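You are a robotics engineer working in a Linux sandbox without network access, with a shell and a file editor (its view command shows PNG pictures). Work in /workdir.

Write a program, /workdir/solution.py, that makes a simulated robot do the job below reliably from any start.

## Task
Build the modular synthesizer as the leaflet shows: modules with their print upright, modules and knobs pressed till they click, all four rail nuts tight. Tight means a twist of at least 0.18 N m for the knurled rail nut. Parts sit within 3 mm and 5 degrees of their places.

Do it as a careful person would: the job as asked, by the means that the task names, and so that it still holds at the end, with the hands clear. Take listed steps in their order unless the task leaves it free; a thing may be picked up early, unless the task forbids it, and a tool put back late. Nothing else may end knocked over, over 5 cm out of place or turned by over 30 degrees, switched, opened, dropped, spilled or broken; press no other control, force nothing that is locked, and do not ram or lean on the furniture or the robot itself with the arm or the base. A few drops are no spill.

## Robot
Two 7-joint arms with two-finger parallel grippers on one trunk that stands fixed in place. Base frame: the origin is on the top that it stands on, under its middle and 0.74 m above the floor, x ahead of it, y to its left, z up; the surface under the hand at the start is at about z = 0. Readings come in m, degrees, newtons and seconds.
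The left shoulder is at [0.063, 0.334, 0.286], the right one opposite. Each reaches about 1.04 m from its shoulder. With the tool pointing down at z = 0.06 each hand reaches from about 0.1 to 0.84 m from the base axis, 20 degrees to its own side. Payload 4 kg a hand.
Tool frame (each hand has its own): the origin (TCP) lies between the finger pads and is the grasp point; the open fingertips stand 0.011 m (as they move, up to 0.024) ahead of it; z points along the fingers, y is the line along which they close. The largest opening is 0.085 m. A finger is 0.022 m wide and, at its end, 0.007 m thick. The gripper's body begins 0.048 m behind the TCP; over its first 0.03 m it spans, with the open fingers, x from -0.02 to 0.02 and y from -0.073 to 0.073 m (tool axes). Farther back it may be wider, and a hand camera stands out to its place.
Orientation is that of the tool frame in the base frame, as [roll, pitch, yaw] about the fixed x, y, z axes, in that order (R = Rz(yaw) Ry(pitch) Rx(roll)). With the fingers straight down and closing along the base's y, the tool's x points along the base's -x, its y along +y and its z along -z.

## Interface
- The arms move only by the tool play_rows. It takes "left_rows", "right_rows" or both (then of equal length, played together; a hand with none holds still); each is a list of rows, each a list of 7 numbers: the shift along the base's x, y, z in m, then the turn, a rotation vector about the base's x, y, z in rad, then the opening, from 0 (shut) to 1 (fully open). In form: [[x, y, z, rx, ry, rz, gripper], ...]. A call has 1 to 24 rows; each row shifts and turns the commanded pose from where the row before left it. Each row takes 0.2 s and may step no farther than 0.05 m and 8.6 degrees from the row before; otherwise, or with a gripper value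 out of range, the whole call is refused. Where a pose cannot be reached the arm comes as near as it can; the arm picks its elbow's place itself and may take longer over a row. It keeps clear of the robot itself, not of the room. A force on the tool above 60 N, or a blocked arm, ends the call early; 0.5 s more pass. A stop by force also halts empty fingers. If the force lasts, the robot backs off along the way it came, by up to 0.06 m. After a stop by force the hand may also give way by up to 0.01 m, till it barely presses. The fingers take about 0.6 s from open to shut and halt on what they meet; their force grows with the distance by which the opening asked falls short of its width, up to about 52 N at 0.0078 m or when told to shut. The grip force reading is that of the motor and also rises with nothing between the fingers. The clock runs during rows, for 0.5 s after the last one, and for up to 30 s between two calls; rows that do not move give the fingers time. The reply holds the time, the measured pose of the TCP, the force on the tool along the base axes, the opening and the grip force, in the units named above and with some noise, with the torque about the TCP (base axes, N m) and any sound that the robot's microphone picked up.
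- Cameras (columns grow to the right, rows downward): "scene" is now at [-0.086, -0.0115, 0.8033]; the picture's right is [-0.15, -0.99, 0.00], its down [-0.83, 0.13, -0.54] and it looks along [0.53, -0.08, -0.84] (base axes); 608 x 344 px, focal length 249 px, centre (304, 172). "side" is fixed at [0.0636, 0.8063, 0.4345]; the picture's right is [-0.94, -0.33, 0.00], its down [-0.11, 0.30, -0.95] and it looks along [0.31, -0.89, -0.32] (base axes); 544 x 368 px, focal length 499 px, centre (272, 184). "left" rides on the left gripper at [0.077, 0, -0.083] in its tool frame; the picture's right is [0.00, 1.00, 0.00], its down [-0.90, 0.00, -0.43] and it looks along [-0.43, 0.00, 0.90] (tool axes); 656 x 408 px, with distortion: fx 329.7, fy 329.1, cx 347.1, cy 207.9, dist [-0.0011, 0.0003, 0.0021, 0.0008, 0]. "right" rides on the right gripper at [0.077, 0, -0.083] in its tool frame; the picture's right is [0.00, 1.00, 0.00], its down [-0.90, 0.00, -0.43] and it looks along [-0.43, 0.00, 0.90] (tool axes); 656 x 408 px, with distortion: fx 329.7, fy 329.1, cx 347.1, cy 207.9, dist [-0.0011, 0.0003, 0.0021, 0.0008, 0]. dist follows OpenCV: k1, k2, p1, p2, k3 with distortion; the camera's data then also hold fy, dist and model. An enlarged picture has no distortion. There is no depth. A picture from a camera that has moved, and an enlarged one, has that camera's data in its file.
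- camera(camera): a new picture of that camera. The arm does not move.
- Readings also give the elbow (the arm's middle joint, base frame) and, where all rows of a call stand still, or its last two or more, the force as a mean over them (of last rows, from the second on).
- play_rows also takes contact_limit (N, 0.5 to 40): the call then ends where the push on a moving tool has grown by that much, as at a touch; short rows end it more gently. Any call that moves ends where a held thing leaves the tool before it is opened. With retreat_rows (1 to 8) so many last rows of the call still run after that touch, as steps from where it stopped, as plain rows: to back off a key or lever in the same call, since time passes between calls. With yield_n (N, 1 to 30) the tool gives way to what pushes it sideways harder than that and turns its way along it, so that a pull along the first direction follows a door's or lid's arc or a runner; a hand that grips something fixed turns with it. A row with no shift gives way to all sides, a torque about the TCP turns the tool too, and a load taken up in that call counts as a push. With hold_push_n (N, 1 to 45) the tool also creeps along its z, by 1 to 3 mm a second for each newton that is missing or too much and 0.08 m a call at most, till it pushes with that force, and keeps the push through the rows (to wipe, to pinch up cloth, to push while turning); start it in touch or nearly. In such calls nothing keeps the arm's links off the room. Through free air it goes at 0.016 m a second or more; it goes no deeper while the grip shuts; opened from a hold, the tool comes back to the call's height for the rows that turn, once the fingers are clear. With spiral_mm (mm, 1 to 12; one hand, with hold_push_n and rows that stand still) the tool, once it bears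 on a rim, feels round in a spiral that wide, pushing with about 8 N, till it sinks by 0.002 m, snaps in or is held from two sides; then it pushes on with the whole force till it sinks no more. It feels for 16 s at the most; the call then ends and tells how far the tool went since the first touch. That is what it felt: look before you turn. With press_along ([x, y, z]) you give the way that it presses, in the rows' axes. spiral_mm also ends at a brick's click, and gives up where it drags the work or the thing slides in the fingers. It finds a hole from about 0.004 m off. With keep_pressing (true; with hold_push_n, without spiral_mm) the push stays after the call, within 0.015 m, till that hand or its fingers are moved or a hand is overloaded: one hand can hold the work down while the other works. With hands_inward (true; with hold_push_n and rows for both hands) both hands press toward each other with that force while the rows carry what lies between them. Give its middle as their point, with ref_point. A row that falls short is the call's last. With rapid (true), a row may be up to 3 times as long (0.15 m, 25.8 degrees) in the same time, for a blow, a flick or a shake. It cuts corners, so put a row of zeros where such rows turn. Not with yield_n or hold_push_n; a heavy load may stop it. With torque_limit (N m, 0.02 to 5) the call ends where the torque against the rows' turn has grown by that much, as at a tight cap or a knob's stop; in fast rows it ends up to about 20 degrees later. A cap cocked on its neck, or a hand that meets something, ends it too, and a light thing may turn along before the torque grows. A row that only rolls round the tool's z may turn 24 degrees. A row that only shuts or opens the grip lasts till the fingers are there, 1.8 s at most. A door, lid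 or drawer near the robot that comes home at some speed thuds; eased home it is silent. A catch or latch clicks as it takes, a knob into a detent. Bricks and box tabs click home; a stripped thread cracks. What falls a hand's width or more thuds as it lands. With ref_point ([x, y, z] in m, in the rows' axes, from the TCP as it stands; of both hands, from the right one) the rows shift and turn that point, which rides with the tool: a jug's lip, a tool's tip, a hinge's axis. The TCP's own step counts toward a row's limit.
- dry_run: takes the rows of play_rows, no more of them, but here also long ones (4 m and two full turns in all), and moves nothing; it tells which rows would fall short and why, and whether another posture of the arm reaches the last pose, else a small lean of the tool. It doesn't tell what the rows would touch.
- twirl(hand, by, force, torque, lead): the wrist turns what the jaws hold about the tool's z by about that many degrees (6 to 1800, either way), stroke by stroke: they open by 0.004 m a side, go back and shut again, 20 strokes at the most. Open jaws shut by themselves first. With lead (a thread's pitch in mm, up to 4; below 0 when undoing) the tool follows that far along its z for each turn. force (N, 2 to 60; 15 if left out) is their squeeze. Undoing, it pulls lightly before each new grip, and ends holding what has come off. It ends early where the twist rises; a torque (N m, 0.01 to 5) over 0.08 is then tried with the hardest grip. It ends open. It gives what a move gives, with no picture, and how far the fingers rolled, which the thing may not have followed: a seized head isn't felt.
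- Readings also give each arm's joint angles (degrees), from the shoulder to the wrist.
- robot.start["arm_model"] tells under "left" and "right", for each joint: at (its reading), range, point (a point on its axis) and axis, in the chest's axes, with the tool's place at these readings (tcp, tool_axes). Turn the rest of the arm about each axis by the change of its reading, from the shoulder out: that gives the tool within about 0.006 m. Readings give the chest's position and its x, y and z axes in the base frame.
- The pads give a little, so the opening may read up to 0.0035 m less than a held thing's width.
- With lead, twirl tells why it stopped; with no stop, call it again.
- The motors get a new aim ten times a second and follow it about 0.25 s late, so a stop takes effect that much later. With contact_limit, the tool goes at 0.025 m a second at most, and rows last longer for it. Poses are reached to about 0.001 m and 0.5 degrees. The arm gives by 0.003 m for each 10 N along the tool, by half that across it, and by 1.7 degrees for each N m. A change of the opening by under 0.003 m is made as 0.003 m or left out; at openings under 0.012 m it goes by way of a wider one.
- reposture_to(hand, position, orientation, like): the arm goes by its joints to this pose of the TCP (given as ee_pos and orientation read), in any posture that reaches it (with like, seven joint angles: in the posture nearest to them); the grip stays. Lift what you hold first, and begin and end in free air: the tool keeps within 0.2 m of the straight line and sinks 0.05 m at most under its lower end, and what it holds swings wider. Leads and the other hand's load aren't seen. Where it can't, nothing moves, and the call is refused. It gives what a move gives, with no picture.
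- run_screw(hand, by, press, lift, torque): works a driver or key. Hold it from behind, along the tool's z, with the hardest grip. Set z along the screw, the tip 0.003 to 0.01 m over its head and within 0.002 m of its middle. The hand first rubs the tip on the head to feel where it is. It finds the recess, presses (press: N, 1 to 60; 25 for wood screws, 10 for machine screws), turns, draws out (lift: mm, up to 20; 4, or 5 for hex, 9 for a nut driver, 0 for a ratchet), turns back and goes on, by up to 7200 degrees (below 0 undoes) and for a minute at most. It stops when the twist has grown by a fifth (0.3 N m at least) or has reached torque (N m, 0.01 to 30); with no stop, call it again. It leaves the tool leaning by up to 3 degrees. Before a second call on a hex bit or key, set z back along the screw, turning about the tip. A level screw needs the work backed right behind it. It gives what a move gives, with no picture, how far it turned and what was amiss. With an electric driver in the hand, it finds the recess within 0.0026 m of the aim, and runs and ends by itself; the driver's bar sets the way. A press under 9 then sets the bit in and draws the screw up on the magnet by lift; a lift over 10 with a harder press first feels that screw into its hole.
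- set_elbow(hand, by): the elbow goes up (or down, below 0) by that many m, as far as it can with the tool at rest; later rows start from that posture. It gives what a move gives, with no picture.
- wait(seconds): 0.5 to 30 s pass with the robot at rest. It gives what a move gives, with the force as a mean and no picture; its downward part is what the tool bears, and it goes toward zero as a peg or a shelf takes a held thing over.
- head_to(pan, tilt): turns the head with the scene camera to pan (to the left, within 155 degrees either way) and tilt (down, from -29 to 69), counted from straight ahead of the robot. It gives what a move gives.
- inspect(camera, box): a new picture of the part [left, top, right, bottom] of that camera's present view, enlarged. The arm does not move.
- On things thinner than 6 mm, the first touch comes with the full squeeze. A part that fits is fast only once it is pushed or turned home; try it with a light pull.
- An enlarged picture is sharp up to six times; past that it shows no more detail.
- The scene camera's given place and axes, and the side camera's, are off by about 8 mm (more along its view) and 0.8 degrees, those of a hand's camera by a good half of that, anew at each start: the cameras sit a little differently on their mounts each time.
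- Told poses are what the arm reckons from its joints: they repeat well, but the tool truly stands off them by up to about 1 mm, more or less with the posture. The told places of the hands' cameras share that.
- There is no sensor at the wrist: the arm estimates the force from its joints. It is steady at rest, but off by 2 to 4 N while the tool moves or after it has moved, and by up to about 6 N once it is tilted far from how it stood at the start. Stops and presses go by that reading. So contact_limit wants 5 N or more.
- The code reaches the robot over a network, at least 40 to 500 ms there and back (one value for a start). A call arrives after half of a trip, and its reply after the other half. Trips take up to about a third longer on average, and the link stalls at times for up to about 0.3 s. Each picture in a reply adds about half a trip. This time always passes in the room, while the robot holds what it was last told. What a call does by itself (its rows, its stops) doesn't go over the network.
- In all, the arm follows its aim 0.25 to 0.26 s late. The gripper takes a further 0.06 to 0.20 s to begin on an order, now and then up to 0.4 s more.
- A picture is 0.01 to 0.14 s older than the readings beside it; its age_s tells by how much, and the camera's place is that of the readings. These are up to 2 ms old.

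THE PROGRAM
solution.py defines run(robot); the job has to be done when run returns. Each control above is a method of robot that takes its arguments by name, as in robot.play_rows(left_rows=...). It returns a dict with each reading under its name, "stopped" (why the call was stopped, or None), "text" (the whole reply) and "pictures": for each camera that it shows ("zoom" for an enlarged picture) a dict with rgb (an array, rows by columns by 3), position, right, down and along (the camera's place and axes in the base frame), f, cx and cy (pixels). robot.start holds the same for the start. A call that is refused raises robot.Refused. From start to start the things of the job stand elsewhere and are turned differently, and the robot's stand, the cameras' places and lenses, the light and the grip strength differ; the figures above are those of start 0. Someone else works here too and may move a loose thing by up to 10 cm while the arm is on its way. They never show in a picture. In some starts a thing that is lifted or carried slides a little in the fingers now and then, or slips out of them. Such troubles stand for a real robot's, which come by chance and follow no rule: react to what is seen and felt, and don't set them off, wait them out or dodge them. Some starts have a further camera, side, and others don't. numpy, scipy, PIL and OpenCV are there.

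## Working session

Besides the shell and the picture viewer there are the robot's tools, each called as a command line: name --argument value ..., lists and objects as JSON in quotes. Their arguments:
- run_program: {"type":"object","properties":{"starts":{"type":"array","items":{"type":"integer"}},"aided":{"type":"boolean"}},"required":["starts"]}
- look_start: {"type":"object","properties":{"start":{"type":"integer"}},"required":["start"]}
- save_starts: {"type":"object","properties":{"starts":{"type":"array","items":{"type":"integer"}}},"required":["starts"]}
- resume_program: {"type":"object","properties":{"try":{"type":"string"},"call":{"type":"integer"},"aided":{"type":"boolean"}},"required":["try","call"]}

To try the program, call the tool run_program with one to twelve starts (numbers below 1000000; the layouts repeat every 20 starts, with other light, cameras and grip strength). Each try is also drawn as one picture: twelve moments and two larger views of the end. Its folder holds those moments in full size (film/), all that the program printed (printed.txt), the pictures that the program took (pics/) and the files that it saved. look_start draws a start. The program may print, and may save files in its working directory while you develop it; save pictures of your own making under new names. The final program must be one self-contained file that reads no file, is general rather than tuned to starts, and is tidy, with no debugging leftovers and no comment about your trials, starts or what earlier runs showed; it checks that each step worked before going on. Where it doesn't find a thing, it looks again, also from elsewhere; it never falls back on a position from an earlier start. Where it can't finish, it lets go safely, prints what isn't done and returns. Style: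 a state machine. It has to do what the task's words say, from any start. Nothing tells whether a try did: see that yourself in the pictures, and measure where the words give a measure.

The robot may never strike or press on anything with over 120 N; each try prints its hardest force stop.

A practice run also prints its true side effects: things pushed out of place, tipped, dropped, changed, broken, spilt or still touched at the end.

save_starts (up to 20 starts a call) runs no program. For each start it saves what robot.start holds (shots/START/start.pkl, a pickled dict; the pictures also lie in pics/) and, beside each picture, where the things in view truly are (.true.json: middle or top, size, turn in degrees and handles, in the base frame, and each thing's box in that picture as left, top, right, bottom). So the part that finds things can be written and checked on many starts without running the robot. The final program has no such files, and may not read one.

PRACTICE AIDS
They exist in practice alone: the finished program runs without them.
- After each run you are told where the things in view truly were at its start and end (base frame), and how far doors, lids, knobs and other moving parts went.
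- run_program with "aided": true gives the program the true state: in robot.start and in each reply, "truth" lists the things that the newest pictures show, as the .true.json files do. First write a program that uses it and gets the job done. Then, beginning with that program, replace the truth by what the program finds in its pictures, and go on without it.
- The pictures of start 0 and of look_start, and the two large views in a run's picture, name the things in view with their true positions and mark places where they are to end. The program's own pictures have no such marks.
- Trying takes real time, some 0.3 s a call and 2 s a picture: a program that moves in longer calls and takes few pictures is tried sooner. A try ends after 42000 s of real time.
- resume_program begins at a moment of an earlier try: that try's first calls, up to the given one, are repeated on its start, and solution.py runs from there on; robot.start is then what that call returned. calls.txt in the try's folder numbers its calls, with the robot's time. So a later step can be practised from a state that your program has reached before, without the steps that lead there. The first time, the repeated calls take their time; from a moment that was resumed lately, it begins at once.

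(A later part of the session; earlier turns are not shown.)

```bash
cd /workdir && cat src/h_job.py
```

```text
# ---------------------------------------------------------------- the job

State = enum.Enum("State", "LOCATE CALIBRATE SURVEY CHOOSE SEARCH FIND PLAN APPROACH GRASP STAGE ALIGN SEAT PRESS "
                           "TIGHTEN RELEASE CHECK RECOVER LEAVE END")

HEAD_POSES = ((0, 55), (-25, 55), (25, 55), (0, 40), (-45, 60), (45, 60))
CALIBRATION_STATIONS = ((0, 180, 0, 0.34), (-0.06, 90, 0, 0.22), (0.06, 90, 0, 0.22), (0, 180, 22, 0.26),
                        (0.06, 270, 0, 0.22), (-0.06, 270, 0, 0.22))
SURVEY_SPOTS = ((0.09, 0), (0.11, 0.33), (-0.13, 0.33), (-0.13, -0.33), (0.11, -0.33), (0.06, -0.56), (-0.14, -0.56))
PRESS_FORCES = (15, 25, 35, 45, 45)
NUT_PITCH, NUT_TURNS, NUT_TORQUES = 0.001, 6.0, (0.38, 0.3, 0.24)
MEASURED, UNTANGLE_HEIGHT = 2.0, 0.22
MOST_TROUBLES, MOST_SEARCHES, MOST_STEPS = 60, 5, 1500


class Job:
    """The state machine. Each state is the method of its name, and gives the next state."""

    def __init__(self, robot):
        self.rig = Rig(robot)
        self.bench = Bench([hand.shoulder for hand in self.rig.hands])
        self.case = self.bench.case
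        self.planner = Planner(self.rig, self.bench)
        self.uncalibrated = [self.rig.right, self.rig.left]
        self.head_poses = list(HEAD_POSES)
        self.surveyed = False
        self.troubles = self.searches = self.misfits = 0
        self.thing = self.hand = self.hold = self.grip = self.place = self.goal = self.last_seen = None
        self.direct = self.clicked = False

    def run(self, state=State.LOCATE):
        for step in itertools.count():
            if step == MOST_STEPS:
                state = State.LEAVE
            if state is State.END:
                return
            try:
                state = getattr(self, state.name.lower())()
            except Trouble as trouble:
                print(f"{state.name.lower()}: {trouble}")
                self.troubles += 1
                state = State.RECOVER if self.troubles < MOST_TROUBLES else State.LEAVE

    # moving

    def load(self):
        """Points on what the working hand holds, in the tool's frame."""
        return np.zeros((0, 3)) if self.grip is None else apply(inverse(self.grip), self.thing.part.shape())

    def try_travel(self, hand, pose):
        """Brings a hand through free air to a pose, if there is a way. The other hand goes to rest first."""
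        if self.rig.working not in (None, hand):
            self.park(self.rig.working)
        self.rig.working = hand
        self.untangle(hand)
        way = next((way for way in self.planner.routes(hand, pose, self.load()) if hand.can_follow(way)), None)
        if way is not None:
            hand.move(way, rest=3)
            hand.raise_elbow()
        return way is not None

    def travel(self, hand, pose):
        if not self.try_travel(hand, pose):
            raise Trouble(f"the {hand.name} hand has no way there")

    def park(self, hand):
        """Brings a hand to rest, in the arm's plain posture."""
        if not self.try_travel(hand, hand.rest):
            hand.follow([shifted(hand.pose, Z * max(0.0, hand.rest[2, 3] - hand.pose[2, 3]))])
            hand.reposture(hand.rest)
        self.untangle(hand)
        self.rig.working = None

    def untangle(self, hand):
        """Gives an arm its plain posture back, high over the table, where it has wound itself up."""
        if not hand.raise_elbow():
            high = shifted(hand.pose, Z * max(0.0, UNTANGLE_HEIGHT - hand.pose[2, 3]))
            hand.move([high, self.planner.within_reach(hand, high)])
            hand.reposture(hand.pose)

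    def back_off(self, hand, height=0.05):
        reply = hand.shift(height * way_up(hand.pose), step=0.031, rest=2)
        if reply["stopped"]:
            raise Trouble(f"the {hand.name} hand was stopped: {reply['stopped']}")

    def look_down(self, point, distance, yaws=(180,), leans=(22,), hands=None):
        """A whole picture of the table round a point, by the nearer hand that gets there; None if none does."""
        hands = hands or sorted(self.rig.hands, key=lambda hand: np.linalg.norm(point - hand.shoulder)
                                - 0.12 * (hand is self.rig.working))
        for hand, yaw, lean in itertools.product(hands, yaws, leans):
            pose = self.planner.within_reach(hand, hand.camera_at(point, distance, pointing(yaw, lean), (0.53, 0.38)))
            if self.planner.ease(hand, pose) > 0 and self.try_travel(hand, pose):
                if self.grip is None and hand.opening < FULL_OPENING:
                    hand.set_opening(FULL_OPENING)
                return hand.look()
        return None

    # getting to know the table

    def locate(self):
        """Finds the case roughly with the head's camera."""
        for hand in self.rig.hands:
            self.rig.working = None
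            self.park(hand)
        if not self.head_poses:
            return State.LEAVE
        pan, tilt = self.head_poses.pop(0)
        self.rig.call("head_to", pan=pan, tilt=tilt)
        found = self.case.spot(self.rig.scene(), (0.4, 0), 0.55, 0.006)
        if not found:
            raise Trouble("the case was not seen")
        self.case.pose = found[0]
        self.bench.place_mat(flat(found[0][0, 3] + 0.06, found[0][1, 3], MAT_TOP))
        return State.CALIBRATE if self.uncalibrated else State.SURVEY

    def calibrate(self):
        """Looks at the empty case from several sides to learn where a hand's camera truly sits."""
        hand, sightings = self.uncalibrated[0], []
        for along, yaw, lean, distance in CALIBRATION_STATIONS:
            target = apply(self.case.pose, (0, 0, CASE_RAIL_TOP)) - along * Y
            pose = self.planner.within_reach(hand, hand.camera_at(target, distance, pointing(yaw, lean), (0.53, 0.42)))
            if not self.try_travel(hand, pose):
                continue
            view = hand.look(self.case.outline() if sightings else None, 0.005)
            fit = sight_empty_case(view, self.case, not sightings)
            if fit.share > 0.6:
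                sightings.append((view, fit.pose))
                hand.mount, self.case.pose = solve_mount(self.case, sightings)
        if len(sightings) < 4:
            raise Trouble(f"the {hand.name} camera did not see the case well")
        self.uncalibrated.remove(hand)
        return State.CALIBRATE if self.uncalibrated else State.SURVEY

    def survey(self):
        """Maps the mat, what stands round it, and the loose parts."""
        self.bench.place_mat(flat(self.case.pose[0, 3] + 0.06, self.case.pose[1, 3], MAT_TOP))
        views = [self.look_down(apply(self.bench.mat, (x, y, 0)), 0.36, (180, 150, 210)) for x, y in SURVEY_SPOTS]
        views = [view for view in views if view]
        self.bench.fit_mat(views)
        for view in views:
            self.bench.take_in(view)
        self.surveyed = True
        return State.CHOOSE

    def choose(self):
        """Picks a loose part for the leaflet's next step."""
        self.thing = None
        self.place = next((place for place in self.case.places if place.filled and not place.fast), None)
        if self.place:
            return State.TIGHTEN
        if not self.case.open_places():
            return State.LEAVE
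        self.bench.loose = [thing for thing in self.bench.loose if self.case.open_places(thing.part)]
        part = self.case.open_places()[0].part
        things = [thing for thing in self.bench.things(part) if thing.failures < 8]
        if not things:
            return State.SEARCH
        self.thing = min(things, key=lambda thing: 0.7 * thing.failures - thing.score
                         + 0.3 * np.linalg.norm(thing.middle - self.case.pose[:3, 3]))
        self.misfits = 0
        return State.FIND

    def search(self):
        """Looks over the table and the case again, from other sides each time, till the next part shows."""
        if self.searches == MOST_SEARCHES:
            return State.LEAVE
        part = self.case.open_places()[0].part
        yaw, lean = ((180, 22), (100, 5), (260, 5), (140, 35), (220, -5))[self.searches]
        self.searches += 1
        if self.searches > 1:
            self.bench.mistaken.clear()
        self.bench.loose = [thing for thing in self.bench.loose if thing.failures < 8]
        spots = [apply(self.bench.mat, (x, y, 0)) for x in (-0.2, -0.04, 0.13) for y in np.arange(-0.56, 0.57, 0.28)]
        near = self.case.pose[:3, 3] if self.last_seen is None else self.last_seen
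        for spot in sorted(spots, key=lambda spot: np.linalg.norm(spot - near)):
            view = self.look_down(spot, 0.3, (yaw, 180), (lean, 10))
            if view:
                self.bench.take_in(view, on_case=True)
            if self.bench.things(part):
                break
        return State.CHOOSE

    # taking a part

    def find(self):
        """Looks at the chosen part from close by, to learn just how it lies."""
        thing, part = self.thing, self.thing.part
        stations = self.planner.stations(thing, self.rig.hands)
        hand = next((hand for hand, pose in stations[:8] if self.try_travel(hand, pose)), None)
        if hand is None:
            raise Trouble(f"no camera gets near the {part.name}")
        if hand.opening < 0.06:
            hand.set_opening(FULL_OPENING)
        self.last_seen = thing.middle
        self.bench.take_in(hand.look())
        if thing not in self.bench.loose:
            return State.CHOOSE
        blockers, floors = self.bench.blockers(thing), self.bench.floors(thing.middle)
        views = [hand.look(apply(thing.pose, part.shape(0.05)), 0.022)]
        fit = part.measure(views, thing.pose, blockers, floors)
        if part.in_doubt(fit) and fit.share > 0.38:
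            for pose in self.planner.side_steps(hand, fit.pose):
                if self.try_travel(hand, pose):
                    views.append(hand.look(apply(fit.pose, part.shape(0.05)), 0.022))
                    fit = part.measure(views, fit.pose, blockers, floors)
                    break
        if fit.share < 0.5 or (part in MODULES and not part.has_colour(views[0], fit.pose)):
            self.bench.doubt(thing, views[0].eye)
            return State.CHOOSE
        if thing.fitted_at and part.is_at(fit.pose, self.case.pose @ thing.fitted_at.pose):
            thing.fitted_at.filled = thing.fitted_at.fast = True
            self.bench.loose.remove(thing)
            return State.CHOOSE
        thing.pose, thing.score, thing.symmetry, thing.fitted_at = fit.pose, MEASURED, part.symmetry, None
        if part is KNOB and tilt_of(fit.pose) < 20:
            turned = KNOB.turned_to_pointer(views[-1], fit.pose)
            if turned is not None:
                thing.pose, thing.symmetry = turned, (0,)
            elif len(thing.poor_eyes) < 2:
                thing.poor_eyes.append(views[0].eye)
                return State.FIND
        return State.PLAN

    def plan(self):
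        plans = (self.planner.grasp(self.thing, tight, lean) for tight, lean in ((False, False), (True, False), (True, True)))
        plan = next(filter(None, plans), None)
        if plan is None:
            self.thing.score = 1.0
            raise Trouble(f"there is no room to take the {self.thing.part.name}")
        self.hand, self.hold, self.direct = plan.hand, plan.hold, plan.direct
        return State.APPROACH

    def approach(self):
        """Brings the open fingers over the part and checks that it is still there."""
        hand, thing = self.hand, self.thing
        tool = thing.pose @ self.hold.grip
        thing.tried.append((hand, tool))
        self.travel(hand, shifted(tool, HOVER * way_up(tool)))
        hand.set_opening(self.hold.opening)
        view = hand.look(apply(thing.pose, thing.part.shape(0.05)), 0.012)
        fit = thing.part.refine(view, thing.pose, self.bench.blockers(thing))
        if fit.share < 0.4:
            thing.score = 1.0
            raise Trouble(f"the {thing.part.name} is not where it was")
        thing.pose = fit.pose
        return State.GRASP

    def grasp(self):
        hand, thing, hold = self.hand, self.thing, self.hold
        tool = thing.pose @ hold.grip
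        above = shifted(tool, HOVER * 0.7 * way_up(tool))
        hand.move([above], 0.01, 3)
        hand.settle(above)
        reply = hand.shift(tool[:3, 3] - hand.pose[:3, 3], step=0.004, rest=2, contact_limit=10)
        if np.linalg.norm(hand.pose[:3, 3] - tool[:3, 3]) > 0.003:
            raise Trouble(f"the fingers did not get down to the {thing.part.name}: {reply['stopped']}")
        hand.set_opening(0)
        if not hand.holds(hold.width):
            hand.set_opening(hold.opening)
            raise Trouble(f"the fingers did not close on the {thing.part.name}")
        miss = inverse(tool) @ hand.pose
        self.grip = hold.grip @ frame(turn(Y, np.degrees(miss[0, 2])), miss[:3, 3] * [1, 0, 1])
        self.bench.loose.remove(thing)
        self.lift(0.035)
        return State.ALIGN if self.direct else State.STAGE

    def lift(self, height):
        reply = self.hand.shift(height * Z, step=0.012, rest=2)
        if reply["stopped"] or not self.hand.holds(self.hold.width):
            raise Trouble(f"the {self.thing.part.name} was not lifted: {reply['stopped']}")

    def sight_load(self):
        """Sees how the held part sits in the fingers now."""
        hand, part = self.hand, self.thing.part
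        if not hand.holds(self.hold.width):
            raise Trouble(f"the {part.name} is no longer held")
        view = hand.look(apply(hand.pose, self.load()), 0.012)
        fit = part.in_hand(view, self.grip, self.hold)
        if fit.share > 0.35:
            self.grip = inverse(fit.pose) @ view.tool
        return fit

    def stage(self):
        """Sets the held part on a free spot of the mat, from where it can be taken better."""
        hand, thing, hold = self.hand, self.thing, self.hold
        self.sight_load()
        relief = self.bench.relief()
        takers = self.planner.fitting_holds(thing, relief)
        _, tool = self.planner.staging(hand, thing, self.grip, hold, relief, takers, hand.pose[:3, 3])
        if tool is None:
            raise Trouble(f"there is no room to set the {thing.part.name} down")
        planned = tool @ inverse(self.grip)
        self.travel(hand, shifted(tool, 0.02 * Z))
        self.sight_load()
        lowest = apply(hand.pose, self.load())[:, 2].min() - apply(planned, thing.part.shape())[:, 2].min()
        hand.shift(-Z * min(lowest + 0.0005, 0.021), step=0.003, rest=2, contact_limit=11)
        self.let_go()
        return State.FIND

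    def put_down(self):
        """Lowers the held part onto what lies under it."""
        points = np.vstack([self.load(), tool_shape(self.hold.opening, self.hold.width)])
        self.hand.shift(-Z * max(0.0, self.bench.relief().gap(apply(self.hand.pose, points))), step=0.004, contact_limit=14)
        self.let_go()

    def let_go(self):
        """Opens the hand over the table, and notes the part where it is left."""
        thing = self.thing
        thing.pose, thing.score = self.hand.pose @ inverse(self.grip), 1.0
        thing.poor_eyes, thing.tried, thing.stagings = [], [], thing.stagings + 1
        self.hand.set_opening(self.hold.opening)
        self.grip = None
        self.bench.loose.append(thing)
        self.back_off(self.hand)

    # fitting it

    def held_blocks(self, tool):
        return [] if self.grip is None else [block.moved(tool @ inverse(self.grip)) for block in self.thing.part.blocks]

    def sight_case(self, hand):
        """Sees anew where the case stands; where it has been moved, looks for it from higher up."""
        view = hand.look(self.case.outline(), 0.0)
        fit = self.case.refine(view, self.case.pose, self.held_blocks(view.tool))
        if fit.share < 0.45:
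            view = self.look_down(self.case.pose[:3, 3], 0.36, (tool_yaw(hand.pose), 180), (10,), [hand])
            guesses = [self.case.pose] + (self.case.spot(view, self.case.pose[:2, 3], 0.16) if view else [])
            fits = [self.case.refine(view, guess, self.held_blocks(view.tool), 0.012, 3) for guess in guesses if view]
            fit = max([Fit(self.case.pose)] + fits, key=lambda fit: fit.share)
        if fit.share < 0.45:
            raise Trouble("the case was not seen")
        moved = np.abs(apply(fit.pose, RAIL.marks) - apply(self.case.pose, RAIL.marks)).max()
        self.case.pose = fit.pose
        return moved

    def align(self):
        """Holds the part over its place, and sees both in the same camera."""
        hand, thing, part = self.hand, self.thing, self.thing.part
        for _ in range(4):
            _, self.place, goal = self.planner.delivery(hand, part, thing.symmetry, self.grip, self.hold, self.bench.relief())
            if self.place is None:
                return State.STAGE
            seat = inverse(self.case.pose) @ goal
            self.travel(hand, shifted(goal @ self.grip, part.overlook * Z))
            self.sight_load()
            self.sight_case(hand)
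            self.goal = self.case.pose @ seat
            if np.abs(self.offsets(part.overlook)).max() < 0.004:
                return State.SEAT
        raise Trouble(f"the {part.name} did not come to rest over its place")

    def offsets(self, height):
        """How far the held part's marks are from where they belong, at that height over its place."""
        marks = self.thing.part.marks
        return apply(self.hand.pose @ inverse(self.grip), marks) - apply(self.goal, marks) - height * Z

    def height(self):
        return float(self.offsets(0)[:, 2].mean())

    def seat(self):
        """Lowers the part till it bears, and checks that it went in."""
        hand, part = self.hand, self.thing.part
        entry = shifted(self.goal @ self.grip, part.entry * Z)
        hand.move([entry], 0.01, 3)
        for _ in range(7):
            if np.abs(self.offsets(part.entry)[:, :2]).max() < 0.0005:
                break
            hand.move(sweep(hand.pose, entry, 0, [0.6]), 0.01, 3)
        text = hand.shift(-Z * (self.height() + 0.001), step=0.003, contact_limit=6)["text"]
        low, high = part.bearing
        text += hand.push(7, -Z, **({"spiral_mm": 4} if part.lying_height and self.height() > high else {}))["text"]
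        if not (low < self.height() < high and hand.holds(self.hold.width)):
            raise Trouble(f"the {part.name} did not go into its place")
        self.clicked = "snap" in text
        return State.RELEASE if part in (RAIL, NUT) else State.PRESS

    def press(self):
        """Pushes harder by steps till the part clicks."""
        for force in PRESS_FORCES:
            self.clicked = self.clicked or "snap" in self.hand.push(force, -Z)["text"]
        if not self.clicked:
            raise Trouble(f"the {self.thing.part.name} did not click")
        return State.RELEASE

    def release(self):
        """Eases the push off before the fingers open."""
        hand, place = self.hand, self.place
        hand.push(3, -Z, 4)
        hand.set_opening(self.hold.width + RELEASE)
        self.grip = None
        place.filled, place.fast, place.turns = True, place.part is not NUT, 0.0
        return State.CHECK if place.fast else State.TIGHTEN

    def tighten(self):
        """Turns a nut further down its stud, till it takes the torque at the thread's end."""
        hand, place = self.hand, self.place
        if place.turns > NUT_TURNS + 2 * len(NUT_TORQUES):
            return State.LEAVE
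        self.reach_nut()
        torque = NUT_TORQUES[int(np.clip((place.turns - NUT_TURNS) // 2, 0, len(NUT_TORQUES) - 1))]
        reply, turns = hand.twirl(np.clip(NUT_TURNS + 1 - place.turns, 1, 5), torque, NUT_PITCH * (place.turns < NUT_TURNS))
        place.turns += turns
        if "rose to the torque" in reply["text"]:
            place.fast = place.turns > NUT_TURNS - 1
            if not place.fast:
                place.turns = max(place.turns - abs(hand.twirl(-0.5, 0.5, -NUT_PITCH)[1]), 0.0)
                raise Trouble(f"the {place.label} jammed on its stud")
        elif reply["stopped"] or turns < 0.1:
            raise Trouble(f"the {place.label} did not turn: {reply['stopped']}")
        return State.CHECK if place.fast else State.TIGHTEN

    def reach_nut(self):
        """Sets the open fingers evenly round the nut on its stud."""
        hand, place = self.hand, self.place
        nut = place.pose @ frame(None, Z * NUT_PITCH * max(NUT_TURNS - place.turns, 0))
        tool = self.planner.twirling(hand, self.case.pose @ nut)
        if np.linalg.norm(hand.pose[:3, 3] - tool[:3, 3]) > 0.012:
            self.travel(hand, shifted(tool, 0.05 * Z))
            hand.set_opening(NUT.width + 0.012)
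            self.sight_case(hand)
            if not self.case.shows_fitted(hand.look(tool[:3, 3], 0.04), place, self.case.pose @ nut):
                self.reopen(place)
                raise Trouble(f"the {place.label} is not on its stud")
            tool = self.planner.twirling(hand, self.case.pose @ nut)
            hand.follow([tool], 0.004, contact_limit=10)
        hand.move([tool], 0.01, 3)
        hand.settle(tool, angle=0.5)

    def check(self):
        """Draws the hand up and sees that the part stayed in its place; else it is looked for as a loose one."""
        hand, place = self.hand, self.place
        self.back_off(hand, 0.06)
        self.sight_case(hand)
        goal = self.case.pose @ place.pose
        if not self.case.shows_fitted(hand.look(apply(goal, place.part.shape(0.05)), 0.03), place, goal):
            self.reopen(place).fitted_at = place
            raise Trouble(f"the {place.label} does not show in its place")
        self.searches = 0
        return State.CHOOSE

    def reopen(self, place):
        place.filled = place.fast = False
        self.thing = Thing(place.part, self.case.pose @ place.pose, MEASURED)
        self.bench.loose.append(self.thing)
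        return self.thing

    # when something went wrong

    def recover(self):
        """Gets the hand clear, and goes on from what is in it and under it."""
        if not self.surveyed:
            return State.LOCATE
        hand = self.rig.working or self.hand or self.rig.right
        if self.thing:
            self.thing.failures += 1
        if self.grip is not None and hand.holds(self.hold.width):
            self.misfits += 1
            if self.misfits > 4:
                self.put_down()
                return State.CHOOSE
            self.lift(0.04)
            return State.ALIGN if self.direct and self.misfits < 3 else State.STAGE
        if self.grip is not None:
            self.grip = None
            hand.set_opening(self.hold.opening)
        self.last_seen = hand.pose[:3, 3] * [1, 1, 0]
        if hand.pose[2, 3] < 0.2:
            self.back_off(hand)
            view = self.look_down(self.last_seen, 0.3, (tool_yaw(hand.pose), 180), (10, 22), [hand])
            if view:
                self.bench.take_in(view, on_case=True)
        return State.CHOOSE

    def leave(self):
        """Lets go of anything still held, clears both hands away and tells what is not done."""
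        try:
            if self.grip is not None:
                self.put_down()
            if self.rig.working:
                self.park(self.rig.working)
        except Trouble as trouble:
            print(f"leave: {trouble}")
        missing = [place.label for place in self.case.places if not place.fast]
        print("Not done: " + ", ".join(missing) if missing else "The synthesizer is built.")
        return State.END


def run(robot):
    Job(robot).run()
```

```bash
cd /workdir && cat src/e_bench.py src/g_calib.py
```

```text
# ---------------------------------------------------------------- what stands on the table

MAT_HALF, MAT_GREY = (0.18, 0.45), (0.1768, 0.4465)
MAT_SURROUNDS, TABLE_END = 0.17, -0.72
CLOTH_HEIGHT, RACK_HEIGHT = 0.11, 0.45
LEAFLET_HALF, LEAFLET_HEIGHT, LEAFLET_LEAN, LEAFLET_GAP = 0.21, 0.3, 26, 0.02


class Relief:
    """A map of the height of things, to keep the tool clear of them."""

    CELL, CORNER, SHAPE = 0.002, np.array([-0.3, -1.2]), (650, 1200)

    def __init__(self, blocks, ground):
        height = np.zeros(self.SHAPE, np.float32)
        for corners in sorted((block.surface(1.0) for block in blocks), key=lambda points: points[:, 2].max()):
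            cells = np.rint((corners[:, :2] - self.CORNER) / self.CELL).astype(np.int32)
            cv2.fillConvexPoly(height, cv2.convexHull(cells[:, ::-1]), float(corners[:, 2].max()))
        self.maps = {0: np.maximum(height, ground)}

    @classmethod
    def cells(cls):
        return cls.CORNER + np.stack(np.indices(cls.SHAPE), axis=-1) * cls.CELL

    def height(self, points, margin=0):
        """The greatest height within so many cells of each point."""
        if margin not in self.maps:
            disc = cv2.getStructuringElement(cv2.MORPH_ELLIPSE, (2 * margin + 1,) * 2)
            self.maps[margin] = cv2.dilate(self.maps[0], disc)
        index = np.clip(np.rint((points[..., :2] - self.CORNER) / self.CELL).astype(int), 0, np.array(self.SHAPE) - 1)
        return self.maps[margin][index[..., 0], index[..., 1]]

    def gap(self, points, margin=0):
        return float(np.min(points[..., 2] - self.height(points, margin)))

    def hides(self, eye, points, margin=0):
        line_of_sight = points[..., None, :] + (eye - points)[..., None, :] * np.linspace(0, 0.9, 90)[:, None]
        return np.any(self.height(line_of_sight, margin) > line_of_sight[..., 2] + 0.002, axis=-1)


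class Thing:
    """A loose part; the score tells how sure its sighting is.

    It keeps the camera places that showed it poorly, and the (hand, pose) with which it was tried.
    """

    def __init__(self, part, pose, score):
        self.part, self.pose, self.score = part, pose, score
        self.symmetry = part.symmetry
        self.failures = self.stagings = 0
        self.fitted_at = None
        self.poor_eyes, self.tried = [], []

    @property
    def middle(self):
        return apply(self.pose, self.part.middle)

    def blocks(self):
        return [block.moved(self.pose) for block in self.part.blocks]

    def covers(self, point):
        return min(block.distance(point) for block in self.blocks()) < 0.004


def mat_edges(eye):
    return rectangle(-MAT_GREY[0], MAT_GREY[0], -MAT_GREY[1], MAT_GREY[1], 0, -WOOD, 0.008)


def leaflet_edges(eye):
    end, up = LEAFLET_HALF * Y, 0.2 * turn(Y, LEAFLET_LEAN) @ Z
    return line(end, end + up, Y, ANY, 0.005) + line(-end, up - end, -Y, ANY, 0.005) + line(-end, end, -X, ANY, 0.02)


def cloth_mask(view):
    """Above zero where a picture shows the blue-green cloth, below zero where it shows something else."""
    red, green, blue = np.moveaxis(cv2.GaussianBlur(view.rgb, (0, 0), 1), 2, 0)
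    cloth = (np.minimum(green, blue) - red > 0.12 * green + 0.01) & (np.abs(green - blue) < 0.3 * np.maximum(green, blue))
    cloth = cv2.morphologyEx(np.uint8(cloth), cv2.MORPH_OPEN, np.ones((5, 5), np.uint8))
    return np.float32(cv2.morphologyEx(cloth, cv2.MORPH_CLOSE, np.ones((21, 21), np.uint8))) - 0.5


class Bench:
    """What is known of the table: the mat, the case, the loose parts and what else is in the way."""

    def __init__(self, shoulders):
        self.case = Case()
        self.mat = np.eye(4)
        self.loose = []
        self.mistaken = []
        self.columns = [Drum(0.055, 0, 0.35, flat(x, y)) for x, y in [(0, 0)] + [s[:2] for s in shoulders]]
        self.ground = self.cloth = np.zeros(Relief.SHAPE, np.float32)

    def place_mat(self, pose, views=()):
        """Sets the mat, the leaflet behind it, and the cloth and the clothes rack on its right."""
        self.mat = pose
        cells = Relief.cells()
        local = apply(inverse(pose), np.dstack([cells, 0 * cells[..., 0]]))
        middle, half = self.leaflet_span(views)
        behind = local[..., 0] - MAT_HALF[0] - LEAFLET_GAP + 0.004
        leaflet = np.clip(behind / np.tan(np.radians(LEAFLET_LEAN - 3)), 0, LEAFLET_HEIGHT)
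        leaflet *= (np.abs(local[..., 1] - middle) < half) & (behind < 0.25)
        mat = MAT_TOP * np.all(np.abs(local[..., :2]) < MAT_HALF, axis=-1)
        self.ground = np.float32(np.maximum.reduce([leaflet, mat, RACK_HEIGHT * (local[..., 1] < TABLE_END)]))
        cloth = self.carve(cells[::2, ::2], views) * (np.abs(local[::2, ::2, 1]) > MAT_HALF[1])
        self.cloth = np.float32(cloth.repeat(2, axis=0).repeat(2, axis=1))

    def leaflet_span(self, views):
        """The leaflet's middle along the mat and half its width, with more room where it does not show well."""
        guesses = [self.mat @ flat(MAT_HALF[0] + LEAFLET_GAP, y, -MAT_TOP) for y in np.arange(-0.12, 0.121, 0.015)]
        fit = max((fit_pose(views, leaflet_edges, guess, (0.003, 0.01, 0, 0, 1, 1), (), (0.01, 0.005, 0.003))
                   for guess in guesses), key=lambda fit: fit.share)
        if fit.share < 0.55:
            return 0.0, LEAFLET_HALF + 0.08
        return apply(inverse(self.mat), fit.pose[:3, 3])[1], LEAFLET_HALF + 0.005

    @staticmethod
    def carve(cells, views):
        """The height up to which every picture of a place shows cloth there."""
        height = np.zeros(cells.shape[:2])
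        masks = [cloth_mask(view) for view in views]
        for z in np.arange(0.01, CLOTH_HEIGHT + 0.001, 0.01) if views else ():
            points = np.dstack([cells, np.full(cells.shape[:2], z)])
            votes = np.array([view.sample(view.project(points), mask) for view, mask in zip(views, masks)])
            maybe = votes.max(axis=0) > 0
            votes = votes[:, maybe] * np.array([view.sees(points[maybe]) for view in views])
            maybe[maybe] = (votes.max(axis=0) > 0) & (votes.min(axis=0) >= 0)
            height[ndimage.binary_opening(maybe, iterations=3)] = z
        return height

    def fit_mat(self, views):
        blockers = self.case.blocks()
        pose = search_pose(views, mat_edges, self.mat, 0.13, 0, blockers)
        pose = search_pose(views, mat_edges, pose, 0.012, 2, blockers)
        fit = fit_pose(views, mat_edges, pose, (0.005, 0.005, 0, 0, 0, 1), blockers, (0.005, 0.003))
        if fit.share < 0.25:
            raise Trouble("the mat's edges were not seen")
        self.place_mat(fit.pose, views)

    def relief(self, without=None, least_reach=0.0, lean=False):
        """A lean relief leaves out doubtful sightings and the cloth's soft outside."""
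        blocks = self.columns + self.case.blocks()
        for thing in self.loose:
            if thing is not without and thing.part.reach > least_reach and thing.score > (0.7 if lean else 0.3):
                blocks += thing.blocks()
        cloth = cv2.erode(self.cloth, np.ones((13, 13), np.uint8)) * 0.8 if lean else self.cloth
        return Relief(blocks, np.maximum(self.ground, cloth))

    def beyond_mat(self, point):
        return float(np.max(np.abs(apply(inverse(self.mat), point)[:2]) - MAT_HALF))

    def over_case(self, point, margin=0.0):
        x, y, _ = np.abs(apply(inverse(self.case.pose), point))
        return x < self.case.half_length + margin and y < self.case.half_width + margin

    def floors(self, point):
        """The heights on which a part near that point may rest."""
        beyond = self.beyond_mat(point)
        floors = [z for z, there in ((0.0, beyond > -0.02), (MAT_TOP, beyond < 0.02)) if there]
        if self.over_case(point, 0.01):
            floors = floors * (not self.over_case(point, -0.015)) + [MAT_TOP + DECK]
        return floors

    def things(self, part):
        return [thing for thing in self.loose if thing.part is part]

    def blockers(self, without=None):
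        return self.case.blocks() + [b for thing in self.loose if thing is not without for b in thing.blocks()]

    def doubt(self, thing, eye):
        """Notes that a close look did not show the thing; the second time it counts as something else."""
        thing.poor_eyes.append(eye)
        thing.score = min(thing.score, 1.0) * 0.7
        if len(thing.poor_eyes) >= 2 + (thing.stagings > 0):
            self.loose.remove(thing)
            self.mistaken.append(thing)

    def take_in(self, view, on_case=False):
        """Brings the loose parts up to date with a picture; on_case also looks for them on top of the case."""
        centre = view.on_plane(np.array([view.width, view.height]) / 2, MAT_TOP)[:2]
        radius = min(1.1 * (view.eye[2] - MAT_TOP), 0.42)
        parts = list(dict.fromkeys(place.part for place in self.case.open_places()))
        for part in parts:
            screen = self.relief(least_reach=part.reach * 1.001 if part.reach < 0.05 else 1.0)
            found = []
            for score, pose in part.sightings(view, centre, radius):
                middle = apply(pose, part.middle)
                floor = self.floors(middle)[0] if len(self.floors(middle)) == 1 else MAT_TOP
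                if floor < MAT_TOP:
                    pose = shifted(pose, (middle - view.eye) * (floor - MAT_TOP) / (middle - view.eye)[2])
                if self.beyond_mat(middle) < MAT_SURROUNDS and not screen.hides(view.eye, apply(pose, part.middle), 1):
                    found.append(Thing(part, pose, score * (0.8 if self.beyond_mat(middle) > 0.07 else 1)))
            if on_case:
                found += self.strays(view, part)
            self.merge(part, found, lambda point: view.sees(point + circle(0, 0, 0, 0.03, ANY, 8).points).all()
                       and not screen.hides(view.eye, point, 4))

    def strays(self, view, part):
        """Parts that lie on top of the case, out of their places."""
        fitted = [Thing(place.part, self.case.pose @ place.pose, 0) for place in self.case.places
                  if place.filled and (place.part is part or place.part.lying_height)]
        floor = MAT_TOP + min(DECK, self.case.open_places(part)[0].pose[2, 3] + 0.012)
        found = [Thing(part, pose, 0.8 * score) for score, pose in part.sightings(view, self.case.pose[:2, 3], 0.18, floor)]
        return [thing for thing in found if self.over_case(thing.middle)
                and not any(other.covers(thing.middle) for other in fitted)]

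    def merge(self, part, found, in_sight):
        """Matches sightings with known things, and keeps as many as may be there."""
        unseen, seen = self.things(part), []
        for new in sorted(found, key=lambda thing: -thing.score):
            if any(other.covers(new.middle) for other in seen + self.mistaken if other.part is part):
                continue
            if part is KNOB and any(nut.covers(new.middle) for nut in self.things(NUT)):
                continue
            old = next((thing for thing in unseen if thing.covers(new.middle)), None)
            if old is None:
                self.loose.append(new)
            else:
                unseen.remove(old)
                if old.score <= 1.5 and new.score > 0.9 * old.score:
                    old.pose = new.pose
                old.score = max(old.score, new.score)
            seen.append(old or new)
        for thing in unseen:
            if in_sight(thing.middle):
                thing.score = min(thing.score, 1.0) * 0.6
        room = len(self.case.open_places(part)) + 1
        for thing in sorted(self.things(part), key=lambda thing: -thing.score)[room:]:
            self.loose.remove(thing)


# ---------------------------------------------------------------- the cameras' mounts

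def sight_empty_case(view, case, first):
    """The case's pose in a picture of a camera whose mount is only roughly known."""
    guesses = case.spot(view, case.pose[:2, 3], 0.15) if first else [case.pose]
    fits = [Fit(case.pose)]
    for guess in guesses:
        pose = search_pose([view], case.edges, guess, 0.008 if first else 0.016, 3, rise=0.02 if first else 0.004)
        fits.append(fit_pose([view], case.edges, pose, (0.01, 0.01, 0.01, 1.5, 1.5, 3), reaches=(0.003, 0.002, 0.001)))
    return max(fits, key=lambda fit: fit.share)


def solve_mount(case, sightings):
    """The camera's true place on the hand and the case's pose, from the case as seen in several pictures."""
    traces = [(view, traces_for([view], case.edges, pose, 0.001)[0]) for view, pose in sightings]
    peaks = [trace.peaks() for _, trace in traces]
    start = on_mat(sightings[0][1])
    slack = np.concatenate([[0.008] * 3, [0.015] * 3, [0.02, 0.02, 0.0003, 0.001, 0.001, 0.05],
                            ([0.0002] * 3 + [0.0006] * 3) * len(sightings)])

    def misses(change):
        parts = (change * slack).reshape(-1, 6)
        mount, placed = NOMINAL_MOUNT @ nudge(parts[0]), start @ nudge(parts[1])
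        return np.concatenate([
            (trace.offset_of(view.project(apply(placed, trace.edges.points), view.tool @ mount @ nudge(play)))
             - offsets)[found] for (view, trace), (offsets, found), play in zip(traces, peaks, parts[2:])])

    change = np.zeros(len(slack))
    for width in (30, 2, 0.7):
        change = least_squares(lambda c: np.concatenate([robust(misses(c), width), 0.7 * c]), change, max_nfev=12).x
    if np.abs(change[12:]).max() > 6:
        raise Trouble("the pictures of the case disagree")
    parts = (change * slack).reshape(-1, 6)
    return NOMINAL_MOUNT @ nudge(parts[0]), on_mat(start @ nudge(parts[1]))


def on_mat(pose):
    return flat(pose[0, 3], pose[1, 3], MAT_TOP, yaw_of(pose))
```

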